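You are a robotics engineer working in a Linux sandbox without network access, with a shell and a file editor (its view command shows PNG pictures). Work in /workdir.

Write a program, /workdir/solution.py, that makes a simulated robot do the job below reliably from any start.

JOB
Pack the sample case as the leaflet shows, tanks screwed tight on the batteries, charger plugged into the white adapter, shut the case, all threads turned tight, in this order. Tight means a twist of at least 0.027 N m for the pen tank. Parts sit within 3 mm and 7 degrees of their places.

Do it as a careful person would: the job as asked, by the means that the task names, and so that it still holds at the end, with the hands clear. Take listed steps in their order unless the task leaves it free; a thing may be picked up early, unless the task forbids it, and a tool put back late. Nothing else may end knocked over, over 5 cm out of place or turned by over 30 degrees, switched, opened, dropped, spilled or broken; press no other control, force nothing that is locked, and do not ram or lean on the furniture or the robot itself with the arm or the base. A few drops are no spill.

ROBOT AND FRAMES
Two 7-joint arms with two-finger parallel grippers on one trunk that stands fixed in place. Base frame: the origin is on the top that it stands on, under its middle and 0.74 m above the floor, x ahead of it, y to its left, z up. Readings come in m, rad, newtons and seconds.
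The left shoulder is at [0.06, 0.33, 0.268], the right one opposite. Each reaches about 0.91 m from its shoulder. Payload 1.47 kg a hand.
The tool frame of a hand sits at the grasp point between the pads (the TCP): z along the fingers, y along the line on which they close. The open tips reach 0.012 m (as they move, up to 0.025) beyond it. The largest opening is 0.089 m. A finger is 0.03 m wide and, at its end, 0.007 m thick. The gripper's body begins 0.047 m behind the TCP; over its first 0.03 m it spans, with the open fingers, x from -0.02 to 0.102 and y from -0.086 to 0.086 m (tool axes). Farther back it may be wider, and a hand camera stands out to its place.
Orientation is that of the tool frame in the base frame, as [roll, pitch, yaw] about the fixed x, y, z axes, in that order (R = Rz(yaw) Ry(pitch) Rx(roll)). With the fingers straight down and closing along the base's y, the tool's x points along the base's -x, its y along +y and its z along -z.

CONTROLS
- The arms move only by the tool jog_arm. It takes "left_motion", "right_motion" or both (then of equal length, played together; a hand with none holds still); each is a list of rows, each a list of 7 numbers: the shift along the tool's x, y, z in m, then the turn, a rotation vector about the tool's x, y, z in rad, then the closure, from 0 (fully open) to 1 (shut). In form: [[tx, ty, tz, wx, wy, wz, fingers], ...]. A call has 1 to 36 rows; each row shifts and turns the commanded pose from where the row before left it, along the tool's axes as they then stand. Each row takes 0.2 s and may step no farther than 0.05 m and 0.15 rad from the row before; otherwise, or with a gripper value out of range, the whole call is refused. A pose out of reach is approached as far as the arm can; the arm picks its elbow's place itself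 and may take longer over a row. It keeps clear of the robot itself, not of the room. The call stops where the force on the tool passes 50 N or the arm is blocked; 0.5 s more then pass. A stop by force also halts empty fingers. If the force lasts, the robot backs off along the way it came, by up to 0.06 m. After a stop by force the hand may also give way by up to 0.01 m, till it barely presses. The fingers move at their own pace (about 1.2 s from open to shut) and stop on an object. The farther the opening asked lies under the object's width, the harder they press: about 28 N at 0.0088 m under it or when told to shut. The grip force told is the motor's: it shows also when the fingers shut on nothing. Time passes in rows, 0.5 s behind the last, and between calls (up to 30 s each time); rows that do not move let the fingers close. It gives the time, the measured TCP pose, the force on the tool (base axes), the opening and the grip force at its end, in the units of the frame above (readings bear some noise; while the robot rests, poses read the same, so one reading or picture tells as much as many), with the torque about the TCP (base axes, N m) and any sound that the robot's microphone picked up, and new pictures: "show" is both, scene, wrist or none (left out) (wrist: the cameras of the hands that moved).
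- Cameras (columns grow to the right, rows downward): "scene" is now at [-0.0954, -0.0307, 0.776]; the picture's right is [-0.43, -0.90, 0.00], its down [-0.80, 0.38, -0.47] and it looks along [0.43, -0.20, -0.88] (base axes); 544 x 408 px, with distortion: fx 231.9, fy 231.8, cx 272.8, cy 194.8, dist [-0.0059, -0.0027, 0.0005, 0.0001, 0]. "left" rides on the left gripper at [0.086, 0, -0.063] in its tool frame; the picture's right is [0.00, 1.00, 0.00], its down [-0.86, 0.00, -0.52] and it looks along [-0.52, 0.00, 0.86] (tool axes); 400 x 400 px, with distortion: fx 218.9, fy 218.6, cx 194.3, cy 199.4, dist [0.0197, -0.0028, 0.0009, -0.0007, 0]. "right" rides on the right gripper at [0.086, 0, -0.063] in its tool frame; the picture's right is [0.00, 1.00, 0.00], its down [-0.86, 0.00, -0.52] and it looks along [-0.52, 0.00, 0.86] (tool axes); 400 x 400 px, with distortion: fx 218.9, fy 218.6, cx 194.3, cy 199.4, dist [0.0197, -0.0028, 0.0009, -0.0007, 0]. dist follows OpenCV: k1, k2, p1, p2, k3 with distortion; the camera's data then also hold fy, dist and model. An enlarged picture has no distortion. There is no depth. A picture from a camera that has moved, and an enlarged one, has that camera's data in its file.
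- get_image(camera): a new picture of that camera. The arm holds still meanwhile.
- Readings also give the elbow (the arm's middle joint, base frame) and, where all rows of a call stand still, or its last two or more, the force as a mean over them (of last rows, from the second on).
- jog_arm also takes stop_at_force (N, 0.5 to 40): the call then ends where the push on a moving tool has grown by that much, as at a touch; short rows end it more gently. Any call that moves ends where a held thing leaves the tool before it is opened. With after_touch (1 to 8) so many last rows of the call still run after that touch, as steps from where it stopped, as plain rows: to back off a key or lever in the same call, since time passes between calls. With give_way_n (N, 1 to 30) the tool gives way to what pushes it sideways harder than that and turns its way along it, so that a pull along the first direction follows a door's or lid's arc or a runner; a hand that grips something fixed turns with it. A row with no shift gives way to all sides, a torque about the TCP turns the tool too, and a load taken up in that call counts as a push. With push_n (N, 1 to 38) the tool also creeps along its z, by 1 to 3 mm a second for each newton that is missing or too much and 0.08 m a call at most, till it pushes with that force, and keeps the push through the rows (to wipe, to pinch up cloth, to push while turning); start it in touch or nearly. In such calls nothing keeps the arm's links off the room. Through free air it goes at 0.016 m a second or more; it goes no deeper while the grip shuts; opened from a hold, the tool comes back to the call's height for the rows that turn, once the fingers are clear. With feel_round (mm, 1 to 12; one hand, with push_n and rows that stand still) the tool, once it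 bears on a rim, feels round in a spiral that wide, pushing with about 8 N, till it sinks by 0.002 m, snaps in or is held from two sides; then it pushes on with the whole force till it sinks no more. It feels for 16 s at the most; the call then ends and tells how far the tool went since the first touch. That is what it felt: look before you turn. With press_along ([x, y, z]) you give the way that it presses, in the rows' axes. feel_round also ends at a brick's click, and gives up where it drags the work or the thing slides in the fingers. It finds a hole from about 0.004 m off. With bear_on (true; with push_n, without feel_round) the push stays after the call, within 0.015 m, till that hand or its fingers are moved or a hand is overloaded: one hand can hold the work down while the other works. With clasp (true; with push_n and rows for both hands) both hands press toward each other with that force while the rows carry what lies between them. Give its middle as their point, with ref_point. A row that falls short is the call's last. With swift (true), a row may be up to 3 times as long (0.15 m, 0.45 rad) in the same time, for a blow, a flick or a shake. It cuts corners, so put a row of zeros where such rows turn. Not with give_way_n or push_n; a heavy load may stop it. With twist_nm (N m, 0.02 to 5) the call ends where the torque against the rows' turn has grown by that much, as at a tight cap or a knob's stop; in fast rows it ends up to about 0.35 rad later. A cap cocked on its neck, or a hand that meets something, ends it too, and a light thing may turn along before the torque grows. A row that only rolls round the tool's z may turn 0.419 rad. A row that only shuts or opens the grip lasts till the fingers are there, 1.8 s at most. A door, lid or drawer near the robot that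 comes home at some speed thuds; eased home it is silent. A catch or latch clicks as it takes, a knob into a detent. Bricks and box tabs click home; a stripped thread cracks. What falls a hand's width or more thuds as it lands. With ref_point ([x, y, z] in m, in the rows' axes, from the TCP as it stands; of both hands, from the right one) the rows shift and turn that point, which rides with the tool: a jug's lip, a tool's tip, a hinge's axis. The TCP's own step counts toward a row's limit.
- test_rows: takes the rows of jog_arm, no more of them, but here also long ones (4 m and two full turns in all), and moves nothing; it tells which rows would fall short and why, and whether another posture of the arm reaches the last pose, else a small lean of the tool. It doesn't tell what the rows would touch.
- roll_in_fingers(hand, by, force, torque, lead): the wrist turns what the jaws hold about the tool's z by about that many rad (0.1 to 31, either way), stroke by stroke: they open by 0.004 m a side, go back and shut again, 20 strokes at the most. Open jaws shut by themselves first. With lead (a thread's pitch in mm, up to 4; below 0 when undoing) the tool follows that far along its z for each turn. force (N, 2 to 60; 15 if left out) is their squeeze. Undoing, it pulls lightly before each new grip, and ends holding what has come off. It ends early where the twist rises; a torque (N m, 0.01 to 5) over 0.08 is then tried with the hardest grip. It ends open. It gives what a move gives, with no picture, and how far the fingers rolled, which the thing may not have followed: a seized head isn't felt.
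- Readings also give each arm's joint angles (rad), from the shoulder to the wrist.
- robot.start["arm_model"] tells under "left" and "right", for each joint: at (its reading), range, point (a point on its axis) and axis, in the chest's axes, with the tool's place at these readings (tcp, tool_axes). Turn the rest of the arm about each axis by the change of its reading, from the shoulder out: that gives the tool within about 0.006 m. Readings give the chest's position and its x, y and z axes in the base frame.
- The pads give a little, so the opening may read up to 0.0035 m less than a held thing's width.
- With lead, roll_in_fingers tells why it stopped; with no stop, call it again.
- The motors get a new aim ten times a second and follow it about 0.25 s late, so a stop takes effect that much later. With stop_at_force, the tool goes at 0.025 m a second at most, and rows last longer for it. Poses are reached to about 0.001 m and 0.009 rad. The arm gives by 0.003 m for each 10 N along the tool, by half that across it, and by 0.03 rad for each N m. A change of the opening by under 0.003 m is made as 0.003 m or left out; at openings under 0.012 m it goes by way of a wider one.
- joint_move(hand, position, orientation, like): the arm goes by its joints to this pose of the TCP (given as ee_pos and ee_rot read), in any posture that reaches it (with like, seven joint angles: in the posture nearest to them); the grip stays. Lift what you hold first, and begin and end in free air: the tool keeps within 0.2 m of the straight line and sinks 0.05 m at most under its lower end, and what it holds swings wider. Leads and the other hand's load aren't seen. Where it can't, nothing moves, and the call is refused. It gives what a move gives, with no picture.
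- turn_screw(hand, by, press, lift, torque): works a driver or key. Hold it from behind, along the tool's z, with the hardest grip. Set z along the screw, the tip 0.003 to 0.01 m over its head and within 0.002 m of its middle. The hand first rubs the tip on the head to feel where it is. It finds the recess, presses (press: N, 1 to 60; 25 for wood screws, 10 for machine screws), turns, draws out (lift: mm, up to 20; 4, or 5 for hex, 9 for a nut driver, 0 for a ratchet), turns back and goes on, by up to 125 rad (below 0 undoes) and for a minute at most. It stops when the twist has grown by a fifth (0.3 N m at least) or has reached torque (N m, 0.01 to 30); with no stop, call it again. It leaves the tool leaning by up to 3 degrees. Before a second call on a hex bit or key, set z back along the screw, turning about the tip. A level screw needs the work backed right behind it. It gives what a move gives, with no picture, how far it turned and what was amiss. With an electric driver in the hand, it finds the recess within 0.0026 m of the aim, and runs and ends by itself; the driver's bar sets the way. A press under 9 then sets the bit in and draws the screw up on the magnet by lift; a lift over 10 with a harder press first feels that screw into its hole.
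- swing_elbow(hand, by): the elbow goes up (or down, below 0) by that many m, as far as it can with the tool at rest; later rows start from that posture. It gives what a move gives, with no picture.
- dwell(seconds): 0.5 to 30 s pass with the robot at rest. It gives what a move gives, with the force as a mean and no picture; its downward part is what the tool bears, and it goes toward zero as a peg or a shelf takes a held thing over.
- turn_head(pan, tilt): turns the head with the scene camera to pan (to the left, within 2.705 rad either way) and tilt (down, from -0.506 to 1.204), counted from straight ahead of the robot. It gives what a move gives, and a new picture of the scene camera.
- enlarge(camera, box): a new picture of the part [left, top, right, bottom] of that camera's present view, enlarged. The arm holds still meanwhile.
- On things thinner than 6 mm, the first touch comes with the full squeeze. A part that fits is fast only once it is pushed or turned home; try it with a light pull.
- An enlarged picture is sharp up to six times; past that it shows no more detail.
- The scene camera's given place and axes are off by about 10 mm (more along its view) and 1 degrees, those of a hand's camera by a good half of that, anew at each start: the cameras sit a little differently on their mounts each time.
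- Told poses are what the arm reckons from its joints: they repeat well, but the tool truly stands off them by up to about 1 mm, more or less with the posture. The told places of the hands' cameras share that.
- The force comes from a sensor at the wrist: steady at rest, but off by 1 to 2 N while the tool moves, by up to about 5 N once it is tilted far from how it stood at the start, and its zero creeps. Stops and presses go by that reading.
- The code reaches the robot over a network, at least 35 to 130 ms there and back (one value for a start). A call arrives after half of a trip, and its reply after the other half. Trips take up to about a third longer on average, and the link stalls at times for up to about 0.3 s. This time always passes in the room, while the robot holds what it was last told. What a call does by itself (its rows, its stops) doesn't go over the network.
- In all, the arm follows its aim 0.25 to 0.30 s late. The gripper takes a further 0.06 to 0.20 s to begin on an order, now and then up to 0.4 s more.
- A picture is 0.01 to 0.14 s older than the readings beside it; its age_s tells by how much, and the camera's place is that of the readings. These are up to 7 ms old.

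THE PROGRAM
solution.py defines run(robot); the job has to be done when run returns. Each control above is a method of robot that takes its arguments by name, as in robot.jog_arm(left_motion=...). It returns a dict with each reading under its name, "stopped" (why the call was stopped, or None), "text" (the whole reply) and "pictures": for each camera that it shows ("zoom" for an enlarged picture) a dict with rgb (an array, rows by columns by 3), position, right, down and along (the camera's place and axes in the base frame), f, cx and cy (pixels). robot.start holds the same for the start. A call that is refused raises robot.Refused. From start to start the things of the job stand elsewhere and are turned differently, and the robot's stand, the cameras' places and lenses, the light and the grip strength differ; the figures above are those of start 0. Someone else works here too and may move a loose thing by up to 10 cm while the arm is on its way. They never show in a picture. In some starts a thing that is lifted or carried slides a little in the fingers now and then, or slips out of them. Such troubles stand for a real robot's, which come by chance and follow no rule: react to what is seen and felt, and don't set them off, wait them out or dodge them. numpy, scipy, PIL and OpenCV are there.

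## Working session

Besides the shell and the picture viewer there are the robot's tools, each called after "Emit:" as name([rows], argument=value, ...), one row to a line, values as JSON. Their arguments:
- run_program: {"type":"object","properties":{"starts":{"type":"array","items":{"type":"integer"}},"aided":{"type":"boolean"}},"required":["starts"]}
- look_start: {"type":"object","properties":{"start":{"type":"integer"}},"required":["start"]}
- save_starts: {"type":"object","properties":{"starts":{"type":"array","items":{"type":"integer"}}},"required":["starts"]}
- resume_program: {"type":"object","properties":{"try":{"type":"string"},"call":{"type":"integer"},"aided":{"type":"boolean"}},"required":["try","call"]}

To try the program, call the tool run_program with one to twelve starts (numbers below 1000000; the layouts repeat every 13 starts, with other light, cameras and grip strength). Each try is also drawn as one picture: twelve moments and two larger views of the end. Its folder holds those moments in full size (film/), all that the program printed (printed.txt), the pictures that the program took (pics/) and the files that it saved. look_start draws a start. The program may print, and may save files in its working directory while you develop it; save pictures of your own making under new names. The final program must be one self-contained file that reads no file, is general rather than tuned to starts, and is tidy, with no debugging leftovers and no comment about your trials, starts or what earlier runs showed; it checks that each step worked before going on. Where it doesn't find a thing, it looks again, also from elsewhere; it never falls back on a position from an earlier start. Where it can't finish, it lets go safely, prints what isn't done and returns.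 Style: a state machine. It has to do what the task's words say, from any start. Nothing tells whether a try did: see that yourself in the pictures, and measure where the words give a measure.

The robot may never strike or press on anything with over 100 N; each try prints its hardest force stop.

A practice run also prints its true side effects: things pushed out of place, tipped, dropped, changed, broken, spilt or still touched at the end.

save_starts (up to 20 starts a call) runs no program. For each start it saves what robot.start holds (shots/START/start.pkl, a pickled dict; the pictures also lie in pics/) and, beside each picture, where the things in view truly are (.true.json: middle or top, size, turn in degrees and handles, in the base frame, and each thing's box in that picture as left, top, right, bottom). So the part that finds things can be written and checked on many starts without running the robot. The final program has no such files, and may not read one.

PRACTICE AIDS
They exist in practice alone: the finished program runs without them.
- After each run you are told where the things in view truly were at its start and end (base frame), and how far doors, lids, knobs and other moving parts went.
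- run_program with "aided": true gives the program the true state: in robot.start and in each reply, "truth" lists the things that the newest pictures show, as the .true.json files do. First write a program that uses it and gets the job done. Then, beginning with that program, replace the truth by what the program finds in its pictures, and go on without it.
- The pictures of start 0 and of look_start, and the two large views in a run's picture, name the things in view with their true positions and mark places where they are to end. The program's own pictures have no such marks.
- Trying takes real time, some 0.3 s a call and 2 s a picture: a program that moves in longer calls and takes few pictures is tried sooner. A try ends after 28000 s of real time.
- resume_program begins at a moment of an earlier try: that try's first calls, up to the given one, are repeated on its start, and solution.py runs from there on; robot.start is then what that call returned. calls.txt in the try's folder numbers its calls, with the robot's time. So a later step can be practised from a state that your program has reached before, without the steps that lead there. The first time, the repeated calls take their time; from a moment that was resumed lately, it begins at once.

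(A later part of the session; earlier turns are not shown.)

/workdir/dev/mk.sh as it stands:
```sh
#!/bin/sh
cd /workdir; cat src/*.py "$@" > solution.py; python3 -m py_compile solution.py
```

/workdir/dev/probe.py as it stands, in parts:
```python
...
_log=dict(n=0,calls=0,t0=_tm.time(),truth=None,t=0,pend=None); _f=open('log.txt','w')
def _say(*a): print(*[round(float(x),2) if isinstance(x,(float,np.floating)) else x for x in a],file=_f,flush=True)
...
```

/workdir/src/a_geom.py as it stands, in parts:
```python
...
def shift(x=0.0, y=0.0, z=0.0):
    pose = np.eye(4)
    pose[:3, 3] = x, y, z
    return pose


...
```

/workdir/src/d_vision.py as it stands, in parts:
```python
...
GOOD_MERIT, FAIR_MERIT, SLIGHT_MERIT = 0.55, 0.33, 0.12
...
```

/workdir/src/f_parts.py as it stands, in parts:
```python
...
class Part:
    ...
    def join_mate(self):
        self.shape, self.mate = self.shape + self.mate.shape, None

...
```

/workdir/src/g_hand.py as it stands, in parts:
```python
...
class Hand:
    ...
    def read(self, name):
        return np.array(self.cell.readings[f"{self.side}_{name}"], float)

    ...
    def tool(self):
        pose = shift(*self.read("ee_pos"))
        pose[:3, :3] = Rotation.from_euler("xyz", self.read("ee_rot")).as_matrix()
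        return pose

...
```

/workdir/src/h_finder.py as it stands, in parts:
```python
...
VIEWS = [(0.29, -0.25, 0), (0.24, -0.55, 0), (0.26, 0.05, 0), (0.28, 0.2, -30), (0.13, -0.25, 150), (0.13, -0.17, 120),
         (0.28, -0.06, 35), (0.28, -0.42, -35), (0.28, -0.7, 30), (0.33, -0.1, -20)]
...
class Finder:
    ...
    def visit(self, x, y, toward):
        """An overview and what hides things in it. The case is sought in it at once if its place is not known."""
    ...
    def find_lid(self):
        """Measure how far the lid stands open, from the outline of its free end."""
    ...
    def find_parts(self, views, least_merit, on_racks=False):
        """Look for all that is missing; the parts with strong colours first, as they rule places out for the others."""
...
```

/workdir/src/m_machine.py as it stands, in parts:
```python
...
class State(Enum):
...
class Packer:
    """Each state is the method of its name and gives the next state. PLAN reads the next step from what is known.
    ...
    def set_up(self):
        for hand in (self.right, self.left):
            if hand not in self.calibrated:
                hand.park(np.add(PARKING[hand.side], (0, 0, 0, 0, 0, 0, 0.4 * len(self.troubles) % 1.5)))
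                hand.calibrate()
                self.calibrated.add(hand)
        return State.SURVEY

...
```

```bash
cd /workdir && cat src/b_arm.py src/e_models.py
```

```text
# ---------------------------------------------------------------- arms and routes

FULL_OPENING = 0.0887
# Balls round the right arm's links with all joints at zero, from its base: link, x, y, z, radius (mm).
LINK_BALLS = np.array([
    (0, 0, 0, 30, 64), (0, 0, 0, 90, 50), (0, 0, 0, 140, 50), (1, 0, 0, 200, 50), (1, 0, -10, 268, 56),
    (1, 0, 40, 268, 54), (2, 0, 110, 268, 28), (2, 0, 95, 315, 48), (2, 0, 85, 370, 50), (2, 0, 40, 390, 55),
    (2, 0, 0, 400, 55), (3, 0, 0, 470, 48), (3, 30, 0, 530, 50), (3, 52, 0, 561, 50), (3, 52, -40, 561, 50),
    (3, 40, 0, 590, 45), (4, 52, -85, 561, 48), (4, 30, -85, 620, 40), (4, -10, -50, 680, 50),
    (4, -25, 0, 710, 48), (5, -25, 0, 770, 45), (5, -25, 20, 830, 40), (5, -25, 50, 903, 45),
    (6, -25, -20, 903, 45), (6, -65, -10, 900, 45), (6, -101, 0, 890, 42), (6, -101, 0, 940, 42),
    (7, -101, 0, 990, 40), (7, -101, 0, 1035, 43)])
# Balls round the gripper's body, the box on its back and its camera, in the tool frame: x, y, z, radius (mm).
BODY_BALLS = np.array([
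    (0, 28, -70, 28), (0, -28, -70, 28), (0, 0, -70, 28), (0, 18, -100, 36), (0, -18, -100, 36),
    (-38, 0, -92, 22), (-38, 0, -110, 22), (93, 0, -75, 21), (65, 0, -97, 15)])
# Boxes round the head's foot and stalk, the leaflet's stand and the two walls: pose and half sizes.
ROOM = [(shift(-0.025, 0, 0.07), (0.07, 0.045, 0.07)), (shift(0.04, 0, 0.085), (0.035, 0.022, 0.022)),
        (shift(-0.06, -0.01, 0.4), (0.085, 0.04, 0.4)),
        (shift(-0.05, -0.64, 0.107) @ turn(y=-28 * DEG), (0.06, 0.24, 0.15)),
        (shift(0, 0.96, 0.5), (2, 0.5, 1)), (shift(-0.64, 0, 0.5), (0.5, 2, 1))]
TABLE = shift(z=-0.5), (2, 2, 0.504)
WORK_AREA = np.array([(0.08, -0.82), (0.42, 0.30)])
TABLE_AREA = np.array([(0.08, -0.88), (0.56, 0.38)])
ROUTE_FLOOR = 0.045
ROUTE_MARGIN = 0.012
CHOICE_MARGIN = 0.006
WORK_MARGIN = 0.002
NO_LOAD = np.zeros((0, 4))


def finger_tip(opening):
    """How far the finger tips reach beyond the TCP at this opening."""
    return np.sqrt(0.055 ** 2 - (0.035465 - (FULL_OPENING - opening) / 2) ** 2) - 0.030039


def finger_balls(opening):
    """Balls round the knuckles (first four) and the fingers, in the tool frame."""
    half, tip = opening / 2, finger_tip(opening)
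    side = [(0, 0.033 + 0.7 * half, -0.042, 0.021), (0, 0.016 + half, -0.02, 0.017)]
    side += [(x, half + 0.005, tip - z, 0.0085) for x in (-0.008, 0.008) for z in (0.009, 0.026)]
    return np.array([(x, sign * y, z, r) for x, y, z, r in side for sign in (1, -1)])


class Arm:
    """Kinematics of one arm, for stacks of postures."""

    def __init__(self, start, side):
        model, chest = start["arm_model"][side], np.array(start["chest position"])
        self.mirror = 1 if side == "right" else -1
        self.reading, self.limits = np.array(model["at"]), np.array(model["range"])
        self.axes, self.points = unit(np.array(model["axis"], float)), np.array(model["point"]) + chest
        self.twists = np.zeros((7, 4, 4))
        for twist, axis, point in zip(self.twists, self.axes, self.points):
            twist[:3, :3] = np.cross(np.eye(3), axis)
            twist[:3, 3] = np.cross(point, axis)
        self.tool_at_reading = frame(np.array(model["tcp"]) + chest, model["tool_axes"][0], model["tool_axes"][2])
        self.base = self.points[0] * (1, 1, 0)
        self.link_of = LINK_BALLS[:, 0]
        upright = LINK_BALLS[:, 1:4] * (MM, self.mirror * MM, MM) + self.base
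        self.centres = apply(inv(self.links(np.zeros(7)))[self.link_of], upright[:, None])

    def links(self, joints):
        change = (joints - self.reading)[..., None, None]
        steps = np.eye(4) + np.sin(change) * self.twists + (1 - np.cos(change)) * (self.twists @ self.twists)
        poses = [np.broadcast_to(np.eye(4), steps.shape[:-3] + (4, 4))]
        for joint in range(7):
            poses.append(poses[-1] @ steps[..., joint, :, :])
        return np.stack(poses, -3)

    def tool(self, joints):
        return self.links(joints)[..., 7, :, :] @ self.tool_at_reading

    def balls(self, joints, tool_balls):
        """Centres and radii of the balls round the links, followed by those that ride with the tool."""
        links = self.links(joints)
        on_links = apply(links[..., self.link_of, :, :], self.centres)[..., 0, :]
        on_tool = apply(links[..., 7, :, :] @ self.tool_at_reading, tool_balls[:, :3])
        return np.concatenate([on_links, on_tool], -2), np.r_[LINK_BALLS[:, 4] * MM, tool_balls[:, 3]]

    def solve(self, goal, joints, rounds):
        """The postures nearest to the given ones that put the tool at the goal, and which of them get there."""
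        for _ in range(rounds):
            links = self.links(joints)
            tool = links[:, 7] @ self.tool_at_reading
            axes = (links[:, :7, :3, :3] @ self.axes[:, :, None])[..., 0]
            levers = tool[:, None, :3, 3] - apply(links[:, :7], self.points[:, None])[:, :, 0]
            error = np.c_[goal[..., :3, 3] - tool[:, :3, 3],
                          0.3 * rotvec(goal[..., :3, :3] @ np.swapaxes(tool[:, :3, :3], 1, 2))]
            effect = np.concatenate([np.cross(axes, levers), 0.3 * axes], 2)
            step = (effect @ np.linalg.solve(np.swapaxes(effect, 1, 2) @ effect + 1e-4 * np.eye(6),
                                             error[..., None]))[..., 0]
            step /= np.maximum(1, np.abs(step).max(1, keepdims=True) / 0.5)
            joints = np.clip(joints + step, self.limits[:, 0] + 0.08, self.limits[:, 1] - 0.08)
        return joints, np.linalg.norm(error, axis=1) < 1.5 * MM

    def seeds(self, goal):
        """Rough postures with the elbow up, from which to solve for a goal."""
        bearing = self.mirror * heading(apply(goal, (0, 0, -0.2)) - self.base)
        return np.array([(bearing - elbow, -0.3, elbow, 2.3, wrist, 1.2, roll) for elbow in (-1.2, -0.6, 0, 0.6, 1.2)
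                         for wrist in (-1.2, 0, 1.2) for roll in (-2.0, 0, 2.0)])


class Planner:
    """Clearance, postures and routes of one arm.

    Nothing may touch the walls. The floors (boxes too) and the balls round other things are kept clear of as well,
    except by the finger tips and their load at work.
    """

    def __init__(self, arm, joints, opening, load, walls, floors, things):
        self.arm, self.joints, self.walls, self.floors, self.things = arm, joints, walls, floors, things
        self.loaded = len(load) > 0
        self.tool_balls = np.vstack([BODY_BALLS * MM, finger_balls(opening), load])
        link_of = np.r_[arm.link_of, np.full(len(self.tool_balls), 8)]
        self.tips = np.arange(len(link_of)) >= len(LINK_BALLS) + len(BODY_BALLS) + 4
        self.moving = link_of >= 2
        near, far = link_of[:, None], link_of[None]
        self.pairs = np.nonzero((near <= 2) & (far >= 5) | (near <= 4) & (far >= 7) | (near == 5) & (far == 8))

    def clearance(self, joints, working=False):
        """The least gap of each posture."""
        centres, radii = self.arm.balls(joints, self.tool_balls)
        first, second = self.pairs
        own = np.linalg.norm(centres[:, first] - centres[:, second], axis=-1) - radii[first] - radii[second]
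        walls = np.min([box_distance(*box, centres) for box in self.walls], 0)
        rest = np.min([box_distance(*box, centres) for box in self.floors] + [ball_distance(self.things, centres)], 0)
        gaps = np.minimum(walls, np.where(self.tips & working, np.inf, rest)) - radii
        return np.minimum(gaps[:, self.moving].min(1), own.min(1))

    def lowest(self, joints):
        centres, radii = self.arm.balls(joints, self.tool_balls)
        return (centres[..., 2] - radii)[:, self.moving].min(1)

    def follow(self, joints, poses):
        """Where straight moves through the poses lead from each posture, and the least gap on the way."""
        least = self.clearance(joints, working=True)
        for start, end in zip(poses, poses[1:]):
            change = offset(start, end)
            count = int(max(np.linalg.norm(change[:3]) / 0.03, np.linalg.norm(change[3:]) / 0.15)) + 1
            for step in range(1, count + 1):
                joints, reached = self.arm.solve(nudge(start, change * step / count), joints, 3)
                least = np.where(reached, np.minimum(least, self.clearance(joints, working=True)), -1)
        return joints, least

    def postures(self, poses, margin=ROUTE_MARGIN):
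        """(cost, posture) at the first pose, best first, from which the others are reached in straight moves."""
        joints, reached = self.arm.solve(poses[0], np.vstack([self.joints, self.arm.seeds(poses[0])]), 22)
        joints = joints[reached]
        if not len(joints):
            return []
        ends, gaps = self.follow(joints, poses)
        slack = np.minimum(np.abs(joints[..., None] - self.arm.limits), np.abs(ends[..., None] - self.arm.limits))
        costs = (60 * np.maximum(0.035 - gaps, 0) + 2 * np.maximum(0.4 - slack.min((1, 2)), 0)
                 + 0.1 * np.abs(joints - self.joints).max(1) + 0.15 * np.abs(joints[:, 2])
                 + 0.1 * np.abs(joints[:, 4]) + np.maximum(0.3 - joints[:, 5], 0))
        return [(costs[k], joints[k]) for k in np.argsort(costs) if gaps[k] >= margin]

    def route(self, goal, shunned):
        """Postures that lead to the goal on straight lines of the joints and round the shunned ones, or None.

        A load stays low over the table.
        """
        ends = np.array([self.joints, goal])
        berths = [(posture, min(0.3, 0.8 * np.abs(ends - posture).max(1).min())) for posture in shunned]
        places = self.arm.tool(ends)[:, :3, 3]
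        margin = min(ROUTE_MARGIN, self.clearance(ends).min() - 2 * MM)
        floor = min(ROUTE_FLOOR, self.lowest(ends).min() - 2 * MM)
        low = np.minimum(WORK_AREA[0], places[:, :2].min(0) - 0.01)
        high = np.maximum(WORK_AREA[1], places[:, :2].max(0) + 0.01)
        random = np.random.default_rng(0)
        for count, headroom in ((0, 0.04), (60, 0.04), (150, 0.08), (200, 0.25), (400, 0.35)):
            ceiling = places[:, 2].max() + (headroom if self.loaded else headroom + 0.15)

            def free(joints):
                at = self.arm.tool(joints)[:, :3, 3]
                over_table = (at[:, :2] > low).all(1) & (at[:, :2] < high).all(1)
                return np.all([self.clearance(joints) >= margin, self.lowest(joints) > floor, at[:, 2] < ceiling,
                               over_table | (not self.loaded)]
                              + [np.abs(joints - posture).max(1) >= berth for posture, berth in berths], 0)

            nodes = ends
            if count:
                share = np.clip(random.uniform(-0.2, 1.2, (count, 1)), 0, 1)
                seeds = ends[0] + share * (ends[1] - ends[0]) + random.normal(0, 0.1 + headroom, (count, 7))
                vias = self.arm.tool(seeds)
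                vias[:, :2, 3] += random.normal(0, 0.06, (count, 2))
                vias[:, 2, 3] = random.uniform(places[:, 2].min(), ceiling, count)
                joints = self.arm.solve(vias, seeds, 6)[0]
                nodes = np.vstack([ends, joints[free(joints)]])
            path = self._shortest(nodes, free)
            if path:
                return path
        return None

    @staticmethod
    def _shortest(nodes, free):
        """The shortest free way from the first node to the second; edges are checked only when they are needed."""
        weights = np.linalg.norm((nodes[:, None] - nodes) * (1, 1, 0.7, 1, 0.5, 0.7, 0.4), axis=-1) ** 1.2 + 0.1
        checked = set()
        for _ in range(250):
            lengths, before = dijkstra(weights, indices=1, return_predecessors=True)
            if np.isinf(lengths[0]):
                return None
            path = [0]
            while path[-1] != 1:
                path.append(before[path[-1]])
            for a, b in sorted(set(zip(path, path[1:])) - checked):
                if not free(np.linspace(nodes[a], nodes[b], int(np.abs(nodes[a] - nodes[b]).max() / 0.04) + 2)).all():
                    weights[a, b] = weights[b, a] = 0
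                    break
                checked.add((a, b))
            else:
                return list(nodes[path[1:]])
        return None


# ---------------------------------------------------------------- the fingers and the case as the cameras see them

# Straight edges of a finger (mm): from and to (x, y beyond the pad's face, z beyond the tip), and the way out.
FINGER_EDGES = [((16.05, 6.98, -14), (16.05, 6.98, -5), (1, 1, 0)), ((15.17, 2.8, -1.8), (15.17, 6.2, -1.8), (1, 0, 1)),
                ((-11, 0.06, -1.57), (10, 0.06, -1.57), (0, -1, 1)),
                ((-14.56, 0.06, -30), (-14.56, 0.06, -6), (-1, -1, 0)),
                ((7.99, 13.96, -27), (7.99, 13.96, -14), (1, 1, 0))]

FOAM_TOP = 0.026
HINGE_X = -0.0895
BOTTLE_ROWS = (13.55, -24.45, -62.5, -100.5)
PEN_ROWS = (63.55, 31.55)
COIL_ROWS = (107.55, 81.55, 55.55)
BOTTLE_TAG_X, PEN_TAG_Y = -78.7, -118.2
# Openings in the foam (mm; x toward the case's front, y to its left): x0, x1, y0, y1, or x, y and radius.
POCKETS = ([(x - 7.72, x + 7.72, -113.4, 32.4) for x in PEN_ROWS]
           + [(12.5, 80.5, -66.5, -38.5), (14.35, 40.75, 88.75, 110.35), (17.05, 38.05, 50.7, 88.75),
              (3.55, 51.55, 60.55, 82.55), (-33.75, 0.3, 46.85, 68.3), (-75.25, -33.75, 41.9, 73.3),
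              (-39.5, -17.5, -119.6, 34.55)]
           + [(-50.9, -7.7, y - 10.25, y + 10.25) for y in BOTTLE_ROWS]
           + [(-71.25, -50.9, y - 8, y + 8) for y in BOTTLE_ROWS])
ROUND_POCKETS = [(63.5, y, 6.67) for y in COIL_ROWS] + [(-50.5, 100.6, 16.7)]


def finger_outline(opening):
    pieces = []
    for (start, end, out), sign in itertools.product(FINGER_EDGES, (1, -1)):
        ends = np.array([start, end]) * MM + (0, opening / 2, finger_tip(opening))
        points, tangents = along(ends * (1, sign, 1), MM)
        pieces.append((points, tangents, np.tile(np.multiply(out, (1, sign, 1)), (len(points), 1))))
    points, tangents, out = (np.concatenate(column) for column in zip(*pieces))

    def outline(picture, pose):
        across = unit(np.cross(tangents, points - apply(inv(pose), picture.eye)))
        keep = picture.shows(picture.pixels(apply(pose, points)))
        return points[keep], across[keep], np.sign((across * out).sum(1))[keep]
    return outline


def in_pockets(points, grown=0.0):
    """In how many of the foam's openings each point of the case lies."""
    x, y = points[..., 0] / MM, points[..., 1] / MM
    return (sum((x > x0 - grown) & (x < x1 + grown) & (y > y0 - grown) & (y < y1 + grown) for x0, x1, y0, y1 in POCKETS)
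            + sum(np.hypot(x - cx, y - cy) < radius + grown for cx, cy, radius in ROUND_POCKETS))


def rectangle(x0, x1, y0, y1):
    return along(np.array([(x0, y0, 0), (x1, y0, 0), (x1, y1, 0), (x0, y1, 0)]) * MM, 2.5 * MM, True)


def foam_edges():
    """Points on the foam's edges, the way from each onto the foam, and 1 where that is the brighter side."""
    rims = [rectangle(*pocket) for pocket in POCKETS]
    rims += [along(np.c_[x + radius * np.cos(SIDES), y + radius * np.sin(SIDES), 0 * SIDES] * MM, 2 * MM, True)
             for x, y, radius in ROUND_POCKETS]
    points, tangents = (np.concatenate(column) for column in zip(*rims))
    out = np.cross(tangents, UP)
    keep = np.all([(in_pockets(points + MM * (out + side * tangents)) == 0)
                   & (in_pockets(points + MM * (side * tangents - out)) > 0) for side in (-1.2, 1.2)], 0)
    front_and_sides = np.array([(-85.4, -122.4, 0), (84.5, -122.4, 0), (84.5, 121.6, 0), (-85.4, 121.6, 0)])
    border, way = along(front_and_sides * MM, 4 * MM)
    edges = [(points[keep], tangents[keep], 1), (border, -way, 1)]
    edges += [(*rectangle(BOTTLE_TAG_X - 5, BOTTLE_TAG_X + 5, y - 11.05, y + 11.05), 0) for y in BOTTLE_ROWS]
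    return (np.vstack([points for points, _, _ in edges]), np.cross(np.vstack([way for _, way, _ in edges]), UP),
            np.concatenate([np.full(len(points), brighter) for points, _, brighter in edges]))


FOAM_POINTS, FOAM_ACROSS, FOAM_BRIGHTER = foam_edges()


def case_outline(hidden):
    def outline(picture, pose):
        keep = ~picture.conceals(apply(pose, FOAM_POINTS), hidden)
        return FOAM_POINTS[keep], FOAM_ACROSS[keep], FOAM_BRIGHTER[keep]
    return outline
```

```bash
cd /workdir && cat > dev/r1.py <<'E'
# resume: all up to DONE counts as packed; LOST is missing
_log['max']=99
DONE,LOST='coil 1','coil 2'
def run(robot):
    _say('keys',[k for k in robot.start if not k.startswith(('left','right'))],list(robot.start.get('pictures',{})))
    m=Packer(robot); c=m.cell; h=max(m.hands,key=lambda h:h.tool[2,3]*0+(h.opening<.02)); at=h.tool[:3,3].copy()
    c.case=None
    m.set_up(); m.finder.visit(*VIEWS[0]); m.finder.find_lid()
    for it in c.items:
        if it.mate: it.join_mate()
        it.packed=it.known=it.level_known=True; it.pose=c.case@it.seat
        if it.name==DONE: break
    lost=next(p for p in c.items if p.name==LOST); lost.known=True; lost.pose=shift(1,1,1)
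    m.finder.find_parts([m.finder.visit(*v) for v in VIEWS[2:4]],GOOD_MERIT,on_racks=True)
    lost.known=False; lost.pose=shift(*at); m.surveyed=True
    Packer.set_up=Packer.survey=lambda s: State.PLAN
    m.run()
E
dev/mk.sh dev/probe.py dev/r1.py
```

```text
(no output)
```

Emit:
resume_program(try="041_start107", call=570, aided=true)

```text
start 107: the program crashed; ended at 844 s after 0 calls; force stops 0; side effects: none; picture: runs/043_start107/film.png
truly, at the start (base frame, m): sample case middle [0.281, -0.243, 0.013], turned 84.0 degrees; white pen battery middle [0.332, -0.58, 0.02], turned 152.0 degrees; purple pen battery middle [0.288, -0.557, 0.02], turned 152.0 degrees; tobacco sample bottle middle [0.167, -0.549, 0.02], turned -118.0 degrees; menthol sample bottle middle [0.214, -0.461, 0.02], turned -118.0 degrees; white mains adapter middle [0.162, -0.039, 0.02], turned 92.0 degrees; car adapter middle [0.153, 0.06, 0.02], turned -178.0 degrees; spare coil middle [0.221, 0.039, 0.02], turned 92.0 degrees; spare coil middle [0.22, 0.079, 0.02], turned 92.0 degrees; spare coil middle [0.218, 0.119, 0.02], turned 92.0 degrees; seal tin middle [0.307, 0.097, 0.014], turned 92.0 degrees; pen tank middle [0.356, -0.013, 0.02], turned -178.0 degrees; pen tank middle [0.306, -0.015, 0.02], turned -178.0 degrees; plug-in charger middle [0.236, -0.036, 0.02], turned 92.0 degrees; sample case lid middle [0.16, -0.229, 0.112], turned to 100.0 degrees (shut 0.0, open 100.0); parts board middle [0.249, 0.04, 0.009], turned 92.0 degrees
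truly, at the end (base frame, m): sample case middle [0.281, -0.243, 0.013], turned 84.0 degrees; white pen battery middle [0.337, -0.32, 0.025], turned 173.0 degrees; purple pen battery middle [0.305, -0.317, 0.025], turned 174.0 degrees; menthol sample bottle middle [0.236, -0.3, 0.026], turned -96.0 degrees; vanilla sample bottle middle [0.239, -0.262, 0.026], turned -96.0 degrees; cherry sample bottle middle [0.243, -0.225, 0.026], turned -96.0 degrees; car adapter middle [0.318, -0.165, 0.027], turned 174.0 degrees; spare coil middle [0.357, -0.143, 0.03], turned -4.0 degrees; spare coil middle [0.218, -0.115, 0.037], turned -134.0 degrees; spare coil middle [0.218, 0.119, 0.02], turned 92.0 degrees; seal tin middle [0.242, -0.137, 0.029], turned 85.0 degrees; pen tank middle [0.345, -0.251, 0.025], turned -7.0 degrees; pen tank middle [0.313, -0.248, 0.025], turned -6.0 degrees; plug-in charger middle [0.266, -0.183, 0.027], turned 83.0 degrees; parts board middle [0.225, -0.558, 0.009], turned 62.0 degrees
truly, parts that move: sample case lid turns from 0 (shut) to 100 (open) degrees: 100 at the start, 100 to 100 on the way, 100 at the end
Traceback (most recent call last):
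  File "solution.py", line 2490, in run
    m=Packer(robot); c=m.cell; h=max(m.hands,key=lambda h:h.tool[2,3]*0+(h.opening<.02)); at=h.tool[:3,3].copy()
  File "solution.py", line 2205, in __init__
    self.cell = Cell(robot)
                ~~~~^^^^^^^
  File "solution.py", line 1268, in __init__
    self.hands = {side: Hand(self, side) for side in ("left", "right")}
                        ~~~~^^^^^^^^^^^^
  File "solution.py", line 1037, in __init__
    view = cell.readings["pictures"][side]
           ~~~~~~~~~~~~~~~~~~~~~~~~~^^^^^^
KeyError: 'left'
```

```bash
cd /workdir && python3 - <<'E'
s=open('dev/r1.py').read()
s=s.replace("    m=Packer(robot)","    robot.start['pictures']={k:robot.get_image(camera=k)['pictures'][k] for k in('left','right')}\n    m=Packer(robot)")
open('dev/r1.py','w').write(s)
E
dev/mk.sh dev/probe.py dev/r1.py; cat runs/043_start107/log.txt
```

```text
keys ['stopped', 'text', 't', 'chest position', 'chest axes', 'head pan, tilt', 'truth', 'pictures', 'arm_model'] []
```

Emit:
resume_program(try="041_start107", call=570, aided=true)

```text
start 107: the program ran to its end; ended at 2675 s after 1107 calls; force stops 0; side effects: none; picture: runs/044_start107/film.png
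truly, at the start (base frame, m): sample case middle [0.281, -0.243, 0.013], turned 84.0 degrees; white pen battery middle [0.332, -0.58, 0.02], turned 152.0 degrees; purple pen battery middle [0.288, -0.557, 0.02], turned 152.0 degrees; tobacco sample bottle middle [0.167, -0.549, 0.02], turned -118.0 degrees; menthol sample bottle middle [0.214, -0.461, 0.02], turned -118.0 degrees; white mains adapter middle [0.162, -0.039, 0.02], turned 92.0 degrees; car adapter middle [0.153, 0.06, 0.02], turned -178.0 degrees; spare coil middle [0.221, 0.039, 0.02], turned 92.0 degrees; spare coil middle [0.22, 0.079, 0.02], turned 92.0 degrees; spare coil middle [0.218, 0.119, 0.02], turned 92.0 degrees; seal tin middle [0.307, 0.097, 0.014], turned 92.0 degrees; pen tank middle [0.356, -0.013, 0.02], turned -178.0 degrees; pen tank middle [0.306, -0.015, 0.02], turned -178.0 degrees; plug-in charger middle [0.236, -0.036, 0.02], turned 92.0 degrees; sample case lid middle [0.16, -0.229, 0.112], turned to 100.0 degrees (shut 0.0, open 100.0); parts board middle [0.249, 0.04, 0.009], turned 92.0 degrees
truly, at the end (base frame, m): sample case middle [0.281, -0.243, 0.013], turned 84.0 degrees; white pen battery middle [0.337, -0.32, 0.025], turned 173.0 degrees; purple pen battery middle [0.305, -0.317, 0.025], turned 174.0 degrees; menthol sample bottle middle [0.236, -0.3, 0.026], turned -96.0 degrees; vanilla sample bottle middle [0.239, -0.262, 0.026], turned -96.0 degrees; cherry sample bottle middle [0.243, -0.225, 0.026], turned -96.0 degrees; white mains adapter middle [0.234, -0.179, 0.027], turned 84.0 degrees; car adapter middle [0.318, -0.165, 0.027], turned 174.0 degrees; spare coil middle [0.357, -0.143, 0.03], turned -4.0 degrees; spare coil middle [0.218,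 -0.115, 0.037], turned -134.0 degrees; spare coil middle [0.218, 0.119, 0.02], turned 92.0 degrees; seal tin middle [0.242, -0.137, 0.029], turned 85.0 degrees; pen tank middle [0.345, -0.251, 0.025], turned -7.0 degrees; pen tank middle [0.313, -0.248, 0.025], turned -6.0 degrees; plug-in charger middle [0.266, -0.183, 0.027], turned 83.0 degrees; parts board middle [0.225, -0.558, 0.009], turned 62.0 degrees
truly, parts that move: sample case lid turns from 0 (shut) to 100 (open) degrees: 100 at the start, 71.8 to 100 on the way, 94.2 at the end
PINPOINT: the coil 2 is not made out where it seemed to be
PINPOINT: the coil 2 is not made out where it seemed to be
PINPOINT: the coil 2 is not made out where it seemed to be
PINPOINT: the coil 2 is not made out where it seemed to be
PINPOINT: no camera gets to the place
PINPOINT: the coil 2 is not made out where it seemed to be
SEARCH: not found: coil 2
PINPOINT: the coil 2 is not made out where it seemed to be
PINPOINT: no camera gets to the place
PINPOINT: the coil 2 is not made out where it seemed to be
SEARCH: not found: coil 2
SEARCH: not found: coil 2
Not done: the coil 2 is not packed; the coil 3 is not packed; the case is not shut
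```

```bash
cd /workdir && cut -c1-170 runs/044_start107/log.txt | head -150
```

```text
keys ['stopped', 'text', 't', 'chest position', 'chest axes', 'head pan, tilt', 'truth', 'pictures', 'arm_model'] []
SET_UP  [call 0, t 0, real 3]
    v7 case 0.77 [-1.43  2.25 -0.27  0.11 -0.21 -0.85]
    v7 tags [0.98 0.99 0.99 1.  ] [0.   0.94] (13.55, -24.45, -62.5, -100.5) [63.55, 31.55]
    v8 lid at 99.0 0.71
    v10 find coil 3 [0.86 0.8  0.41 0.23 0.14]
SEARCH  [call 52, t 898, real 78]
    v11 find coil 2 [0.15 0.11 0.1  0.09 0.08]
    v12 find coil 2 [0.34 0.29 0.27 0.25 0.13]
    v13 find coil 2 [0.33 0.14 0.13 0.11 0.11]
    v13 find coil 2 [0.34 0.33 0.29 0.27 0.25]
PINPOINT  [call 70, t 914, real 123]
    v15 pinpoint [0.29 0.15 0.13 0.13] 0.29 [ 219.95 -114.79   35.56] [-0.1   0.02  0.99]
  TROUBLE the coil 2 is not made out where it seemed to be [call 80]
RECOVER  [call 80, t 950, real 171]
SEARCH  [call 80, t 950, real 171]
    v16 find coil 2 [0.18 0.13 0.11 0.1  0.09]
    v17 find coil 2 [0.1  0.09 0.08 0.06 0.04]
    v18 find coil 2 [0.13 0.09 0.08 0.05 0.03]
    v19 find coil 2 [0.1  0.1  0.08 0.06 0.05]
    v20 find coil 2 [0.17 0.14 0.11 0.06 0.05]
    v21 find coil 2 [0.1  0.07 0.03 0.   0.  ]
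    v22 find coil 2 [0.14 0.12 0.07 0.06 0.04]
    v23 find coil 2 [0.15 0.12 0.11 0.09 0.  ]
    v24 find coil 2 []
    v24 find coil 2 [0.18 0.17 0.15 0.14 0.14]
PINPOINT  [call 163, t 1077, real 386]
    v26 pinpoint [0.27 0.22 0.15 0.13] 0.27 [ 220.1  -115.01   35.62] [-0.09  0.03  1.  ]
  TROUBLE the coil 2 is not made out where it seemed to be [call 172]
RECOVER  [call 172, t 1116, real 425]
SEARCH  [call 172, t 1116, real 425]
    v27 find coil 2 [0.17 0.15 0.13 0.08 0.08]
    v28 find coil 2 [0.1  0.08 0.03 0.03 0.  ]
    v29 find coil 2 [0.1  0.09 0.07 0.07 0.04]
    v30 find coil 2 [0.08 0.07 0.04 0.03 0.02]
    v31 find coil 2 [0.08 0.07 0.07 0.05 0.02]
    v32 find coil 2 [0.19 0.1  0.02 0.   0.  ]
    v33 find coil 2 [0.15 0.11 0.07 0.05 0.04]
    v34 find coil 2 [0.13 0.12 0.06 0.   0.  ]
    v35 find coil 2 [0.05 0.  ]
    v35 find coil 2 [0.19 0.17 0.15 0.15 0.13]
PINPOINT  [call 255, t 1249, real 627]
    v37 pinpoint [0.07 0.05 0.05 0.02] 0.07 [ 326.65 -374.09   17.26] [0.41 0.76 0.51]
  TROUBLE the coil 2 is not made out where it seemed to be [call 263]
RECOVER  [call 263, t 1287, real 659]
SEARCH  [call 263, t 1287, real 659]
    v38 find coil 2 [0.06 0.06 0.01 0.   0.  ]
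    v39 find coil 2 [0.08 0.04 0.03 0.   0.  ]
    v40 find coil 2 [0.11 0.08 0.07 0.06 0.05]
    v41 find coil 2 [0.07 0.07 0.06 0.05 0.02]
    v42 find coil 2 [0.09 0.08 0.08 0.04 0.03]
    v43 find coil 2 [0.15 0.14 0.09 0.09 0.09]
    v44 find coil 2 [0.02]
    v45 find coil 2 [0.09 0.05 0.04 0.03 0.03]
    v46 find coil 2 [0.14 0.11 0.1  0.09 0.07]
    v46 find coil 2 [0.15 0.14 0.14 0.11 0.11]
PINPOINT  [call 335, t 1398, real 829]
    v48 pinpoint [0.21 0.07 0.07 0.06] 0.21 [ 347.95 -138.84   13.89] [-0.99  0.04 -0.1 ]
  TROUBLE the coil 2 is not made out where it seemed to be [call 347]
RECOVER  [call 347, t 1436, real 856]
SEARCH  [call 347, t 1436, real 856]
    v49 find coil 2 [0.09 0.07 0.07 0.06 0.06]
    v50 find coil 2 [0.11 0.08 0.07 0.05 0.02]
    v51 find coil 2 [0.17 0.08 0.05 0.05 0.05]
    v52 find coil 2 [0.1  0.09 0.07 0.04 0.03]
    v53 find coil 2 [0.13 0.09 0.07 0.06 0.03]
    v54 find coil 2 [0.05 0.   0.   0.   0.  ]
    v55 find coil 2 [0.15 0.12 0.12 0.08 0.08]
    v56 find coil 2 [0.18 0.08 0.07 0.05 0.05]
    v57 find coil 2 []
    v57 find coil 2 [0.18 0.17 0.15 0.13 0.12]
LOWER_LID  [call 429, t 1542, real 1009]
FIND_LID  [call 437, t 1586, real 1052]
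    v58 lid at 72.0 0.96
PINPOINT  [call 447, t 1598, real 1065]
  TROUBLE no camera gets to the place [call 447]
RECOVER  [call 447, t 1598, real 1065]
SEARCH  [call 447, t 1598, real 1065]
    v59 find coil 2 [0.08 0.06 0.06 0.05 0.03]
    v60 find coil 2 [0.07 0.04 0.02 0.   0.  ]
    v61 find coil 2 [0.13 0.1  0.09 0.08 0.07]
    v62 find coil 2 [0.13 0.07 0.   0.   0.  ]
    v63 find coil 2 [0.11 0.08 0.02 0.01 0.  ]
    v64 find coil 2 [0.1  0.07 0.07 0.07 0.06]
    v65 find coil 2 [0.18 0.09 0.07 0.06 0.06]
    v66 find coil 2 [0.12 0.09 0.07 0.04 0.03]
    v67 find coil 2 []
    v68 find coil 2 [0.16 0.12 0.11 0.08 0.06]
    v68 find coil 2 [0.18 0.16 0.13 0.13 0.12]
OPEN_LID  [call 532, t 1690, real 1225]
    v68 opened [ 0.1 -0.7 -0.6]
SEARCH  [call 538, t 1733, real 1258]
    v69 case 0.92 [-2.01  2.58 -0.49  0.14 -0.33 -0.78]
FIND_LID  [call 547, t 1740, real 1269]
    v70 lid at 94.0 0.77
PINPOINT  [call 555, t 1752, real 1280]
    v72 pinpoint [0.08 0.05 0.04 0.03] 0.08 [ 317.88 -313.95   29.48] [ 0.79 -0.54  0.29]
  TROUBLE the coil 2 is not made out where it seemed to be [call 567]
RECOVER  [call 567, t 1766, real 1301]
SEARCH  [call 567, t 1766, real 1301]
    v73 find coil 2 [0.07 0.07 0.06 0.04 0.  ]
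    v74 find coil 2 [ 0.01  0.    0.    0.   -0.  ]
    v75 find coil 2 [0.07 0.07 0.05 0.   0.  ]
    v76 find coil 2 [0.1  0.09 0.07 0.05 0.04]
    v77 find coil 2 [0.1  0.09 0.08 0.08 0.07]
    v78 find coil 2 [0.06 0.05 0.05 0.04 0.03]
    v79 find coil 2 [0.08 0.07 0.05 0.05 0.03]
    v80 find coil 2 []
    v81 find coil 2 [0.12 0.1  0.08 0.08 0.08]
    v81 find coil 2 [0.12 0.1  0.1  0.1  0.09]
  TROUBLE not found: coil 2 [call 647]
RECOVER  [call 647, t 1880, real 1463]
SEARCH  [call 647, t 1880, real 1463]
    v82 find coil 2 [0.08 0.05 0.05 0.04 0.04]
    v83 find coil 2 [ 0.01  0.    0.    0.   -0.  ]
    v84 find coil 2 [0.07 0.07 0.04 0.   0.  ]
    v85 find coil 2 [0.14 0.1  0.09 0.08 0.08]
    v86 find coil 2 [0.09 0.08 0.07 0.07 0.07]
    v87 find coil 2 [0.08 0.08 0.05 0.01 0.  ]
    v88 find coil 2 [0.09 0.07 0.06 0.02 0.02]
    v89 find coil 2 []
    v90 find coil 2 [0.15 0.11 0.1  0.1  0.08]
    v90 find coil 2 [0.15 0.14 0.11 0.1  0.1 ]
PINPOINT  [call 731, t 2022, real 1650]
    v92 pinpoint [0.15 0.1  0.08] 0.15 [196.84 117.41  14.2 ] [0.99 0.06 0.08]
  TROUBLE the coil 2 is not made out where it seemed to be [call 738]
RECOVER  [call 738, t 2057, real 1681]
SEARCH  [call 738, t 2057, real 1681]
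    v93 find coil 2 [0.11 0.08 0.07 0.06 0.02]
    v94 find coil 2 [0.09 0.07 0.05 0.05 0.04]
    v95 find coil 2 [0.08 0.07 0.06 0.05 0.04]
    v96 find coil 2 [0.07 0.07 0.05 0.   0.  ]
    v97 find coil 2 [0.09 0.08 0.07 0.06 0.05]
    v98 find coil 2 [0.08 0.03 0.02 0.   0.  ]
    v99 find coil 2 [0.01 0.   0.   0.   0.  ]
    v100 find coil 2 [0.22 0.07 0.04 0.04 0.  ]
    v101 find coil 2 []
    v101 find coil 2 [0.22 0.11 0.09 0.09 0.08]
LOWER_LID  [call 801, t 2147, real 1834]
FIND_LID  [call 810, t 2197, real 1875]
    v102 lid at 72.0 0.92
PINPOINT  [call 818, t 2207, real 1885]
  TROUBLE no camera gets to the place [call 818]
RECOVER  [call 818, t 2207, real 1885]
SEARCH  [call 818, t 2207, real 1885]
    v103 find coil 2 [0.09 0.07 0.07 0.04 0.03]
    v104 find coil 2 [0.08 0.07 0.05 0.05 0.05]
    v105 find coil 2 [0.08 0.07 0.07 0.07 0.03]
    v106 find coil 2 [0.05 0.05 0.   0.   0.  ]
    v107 find coil 2 [ 0.1   0.03  0.   -0.01 -0.01]
```

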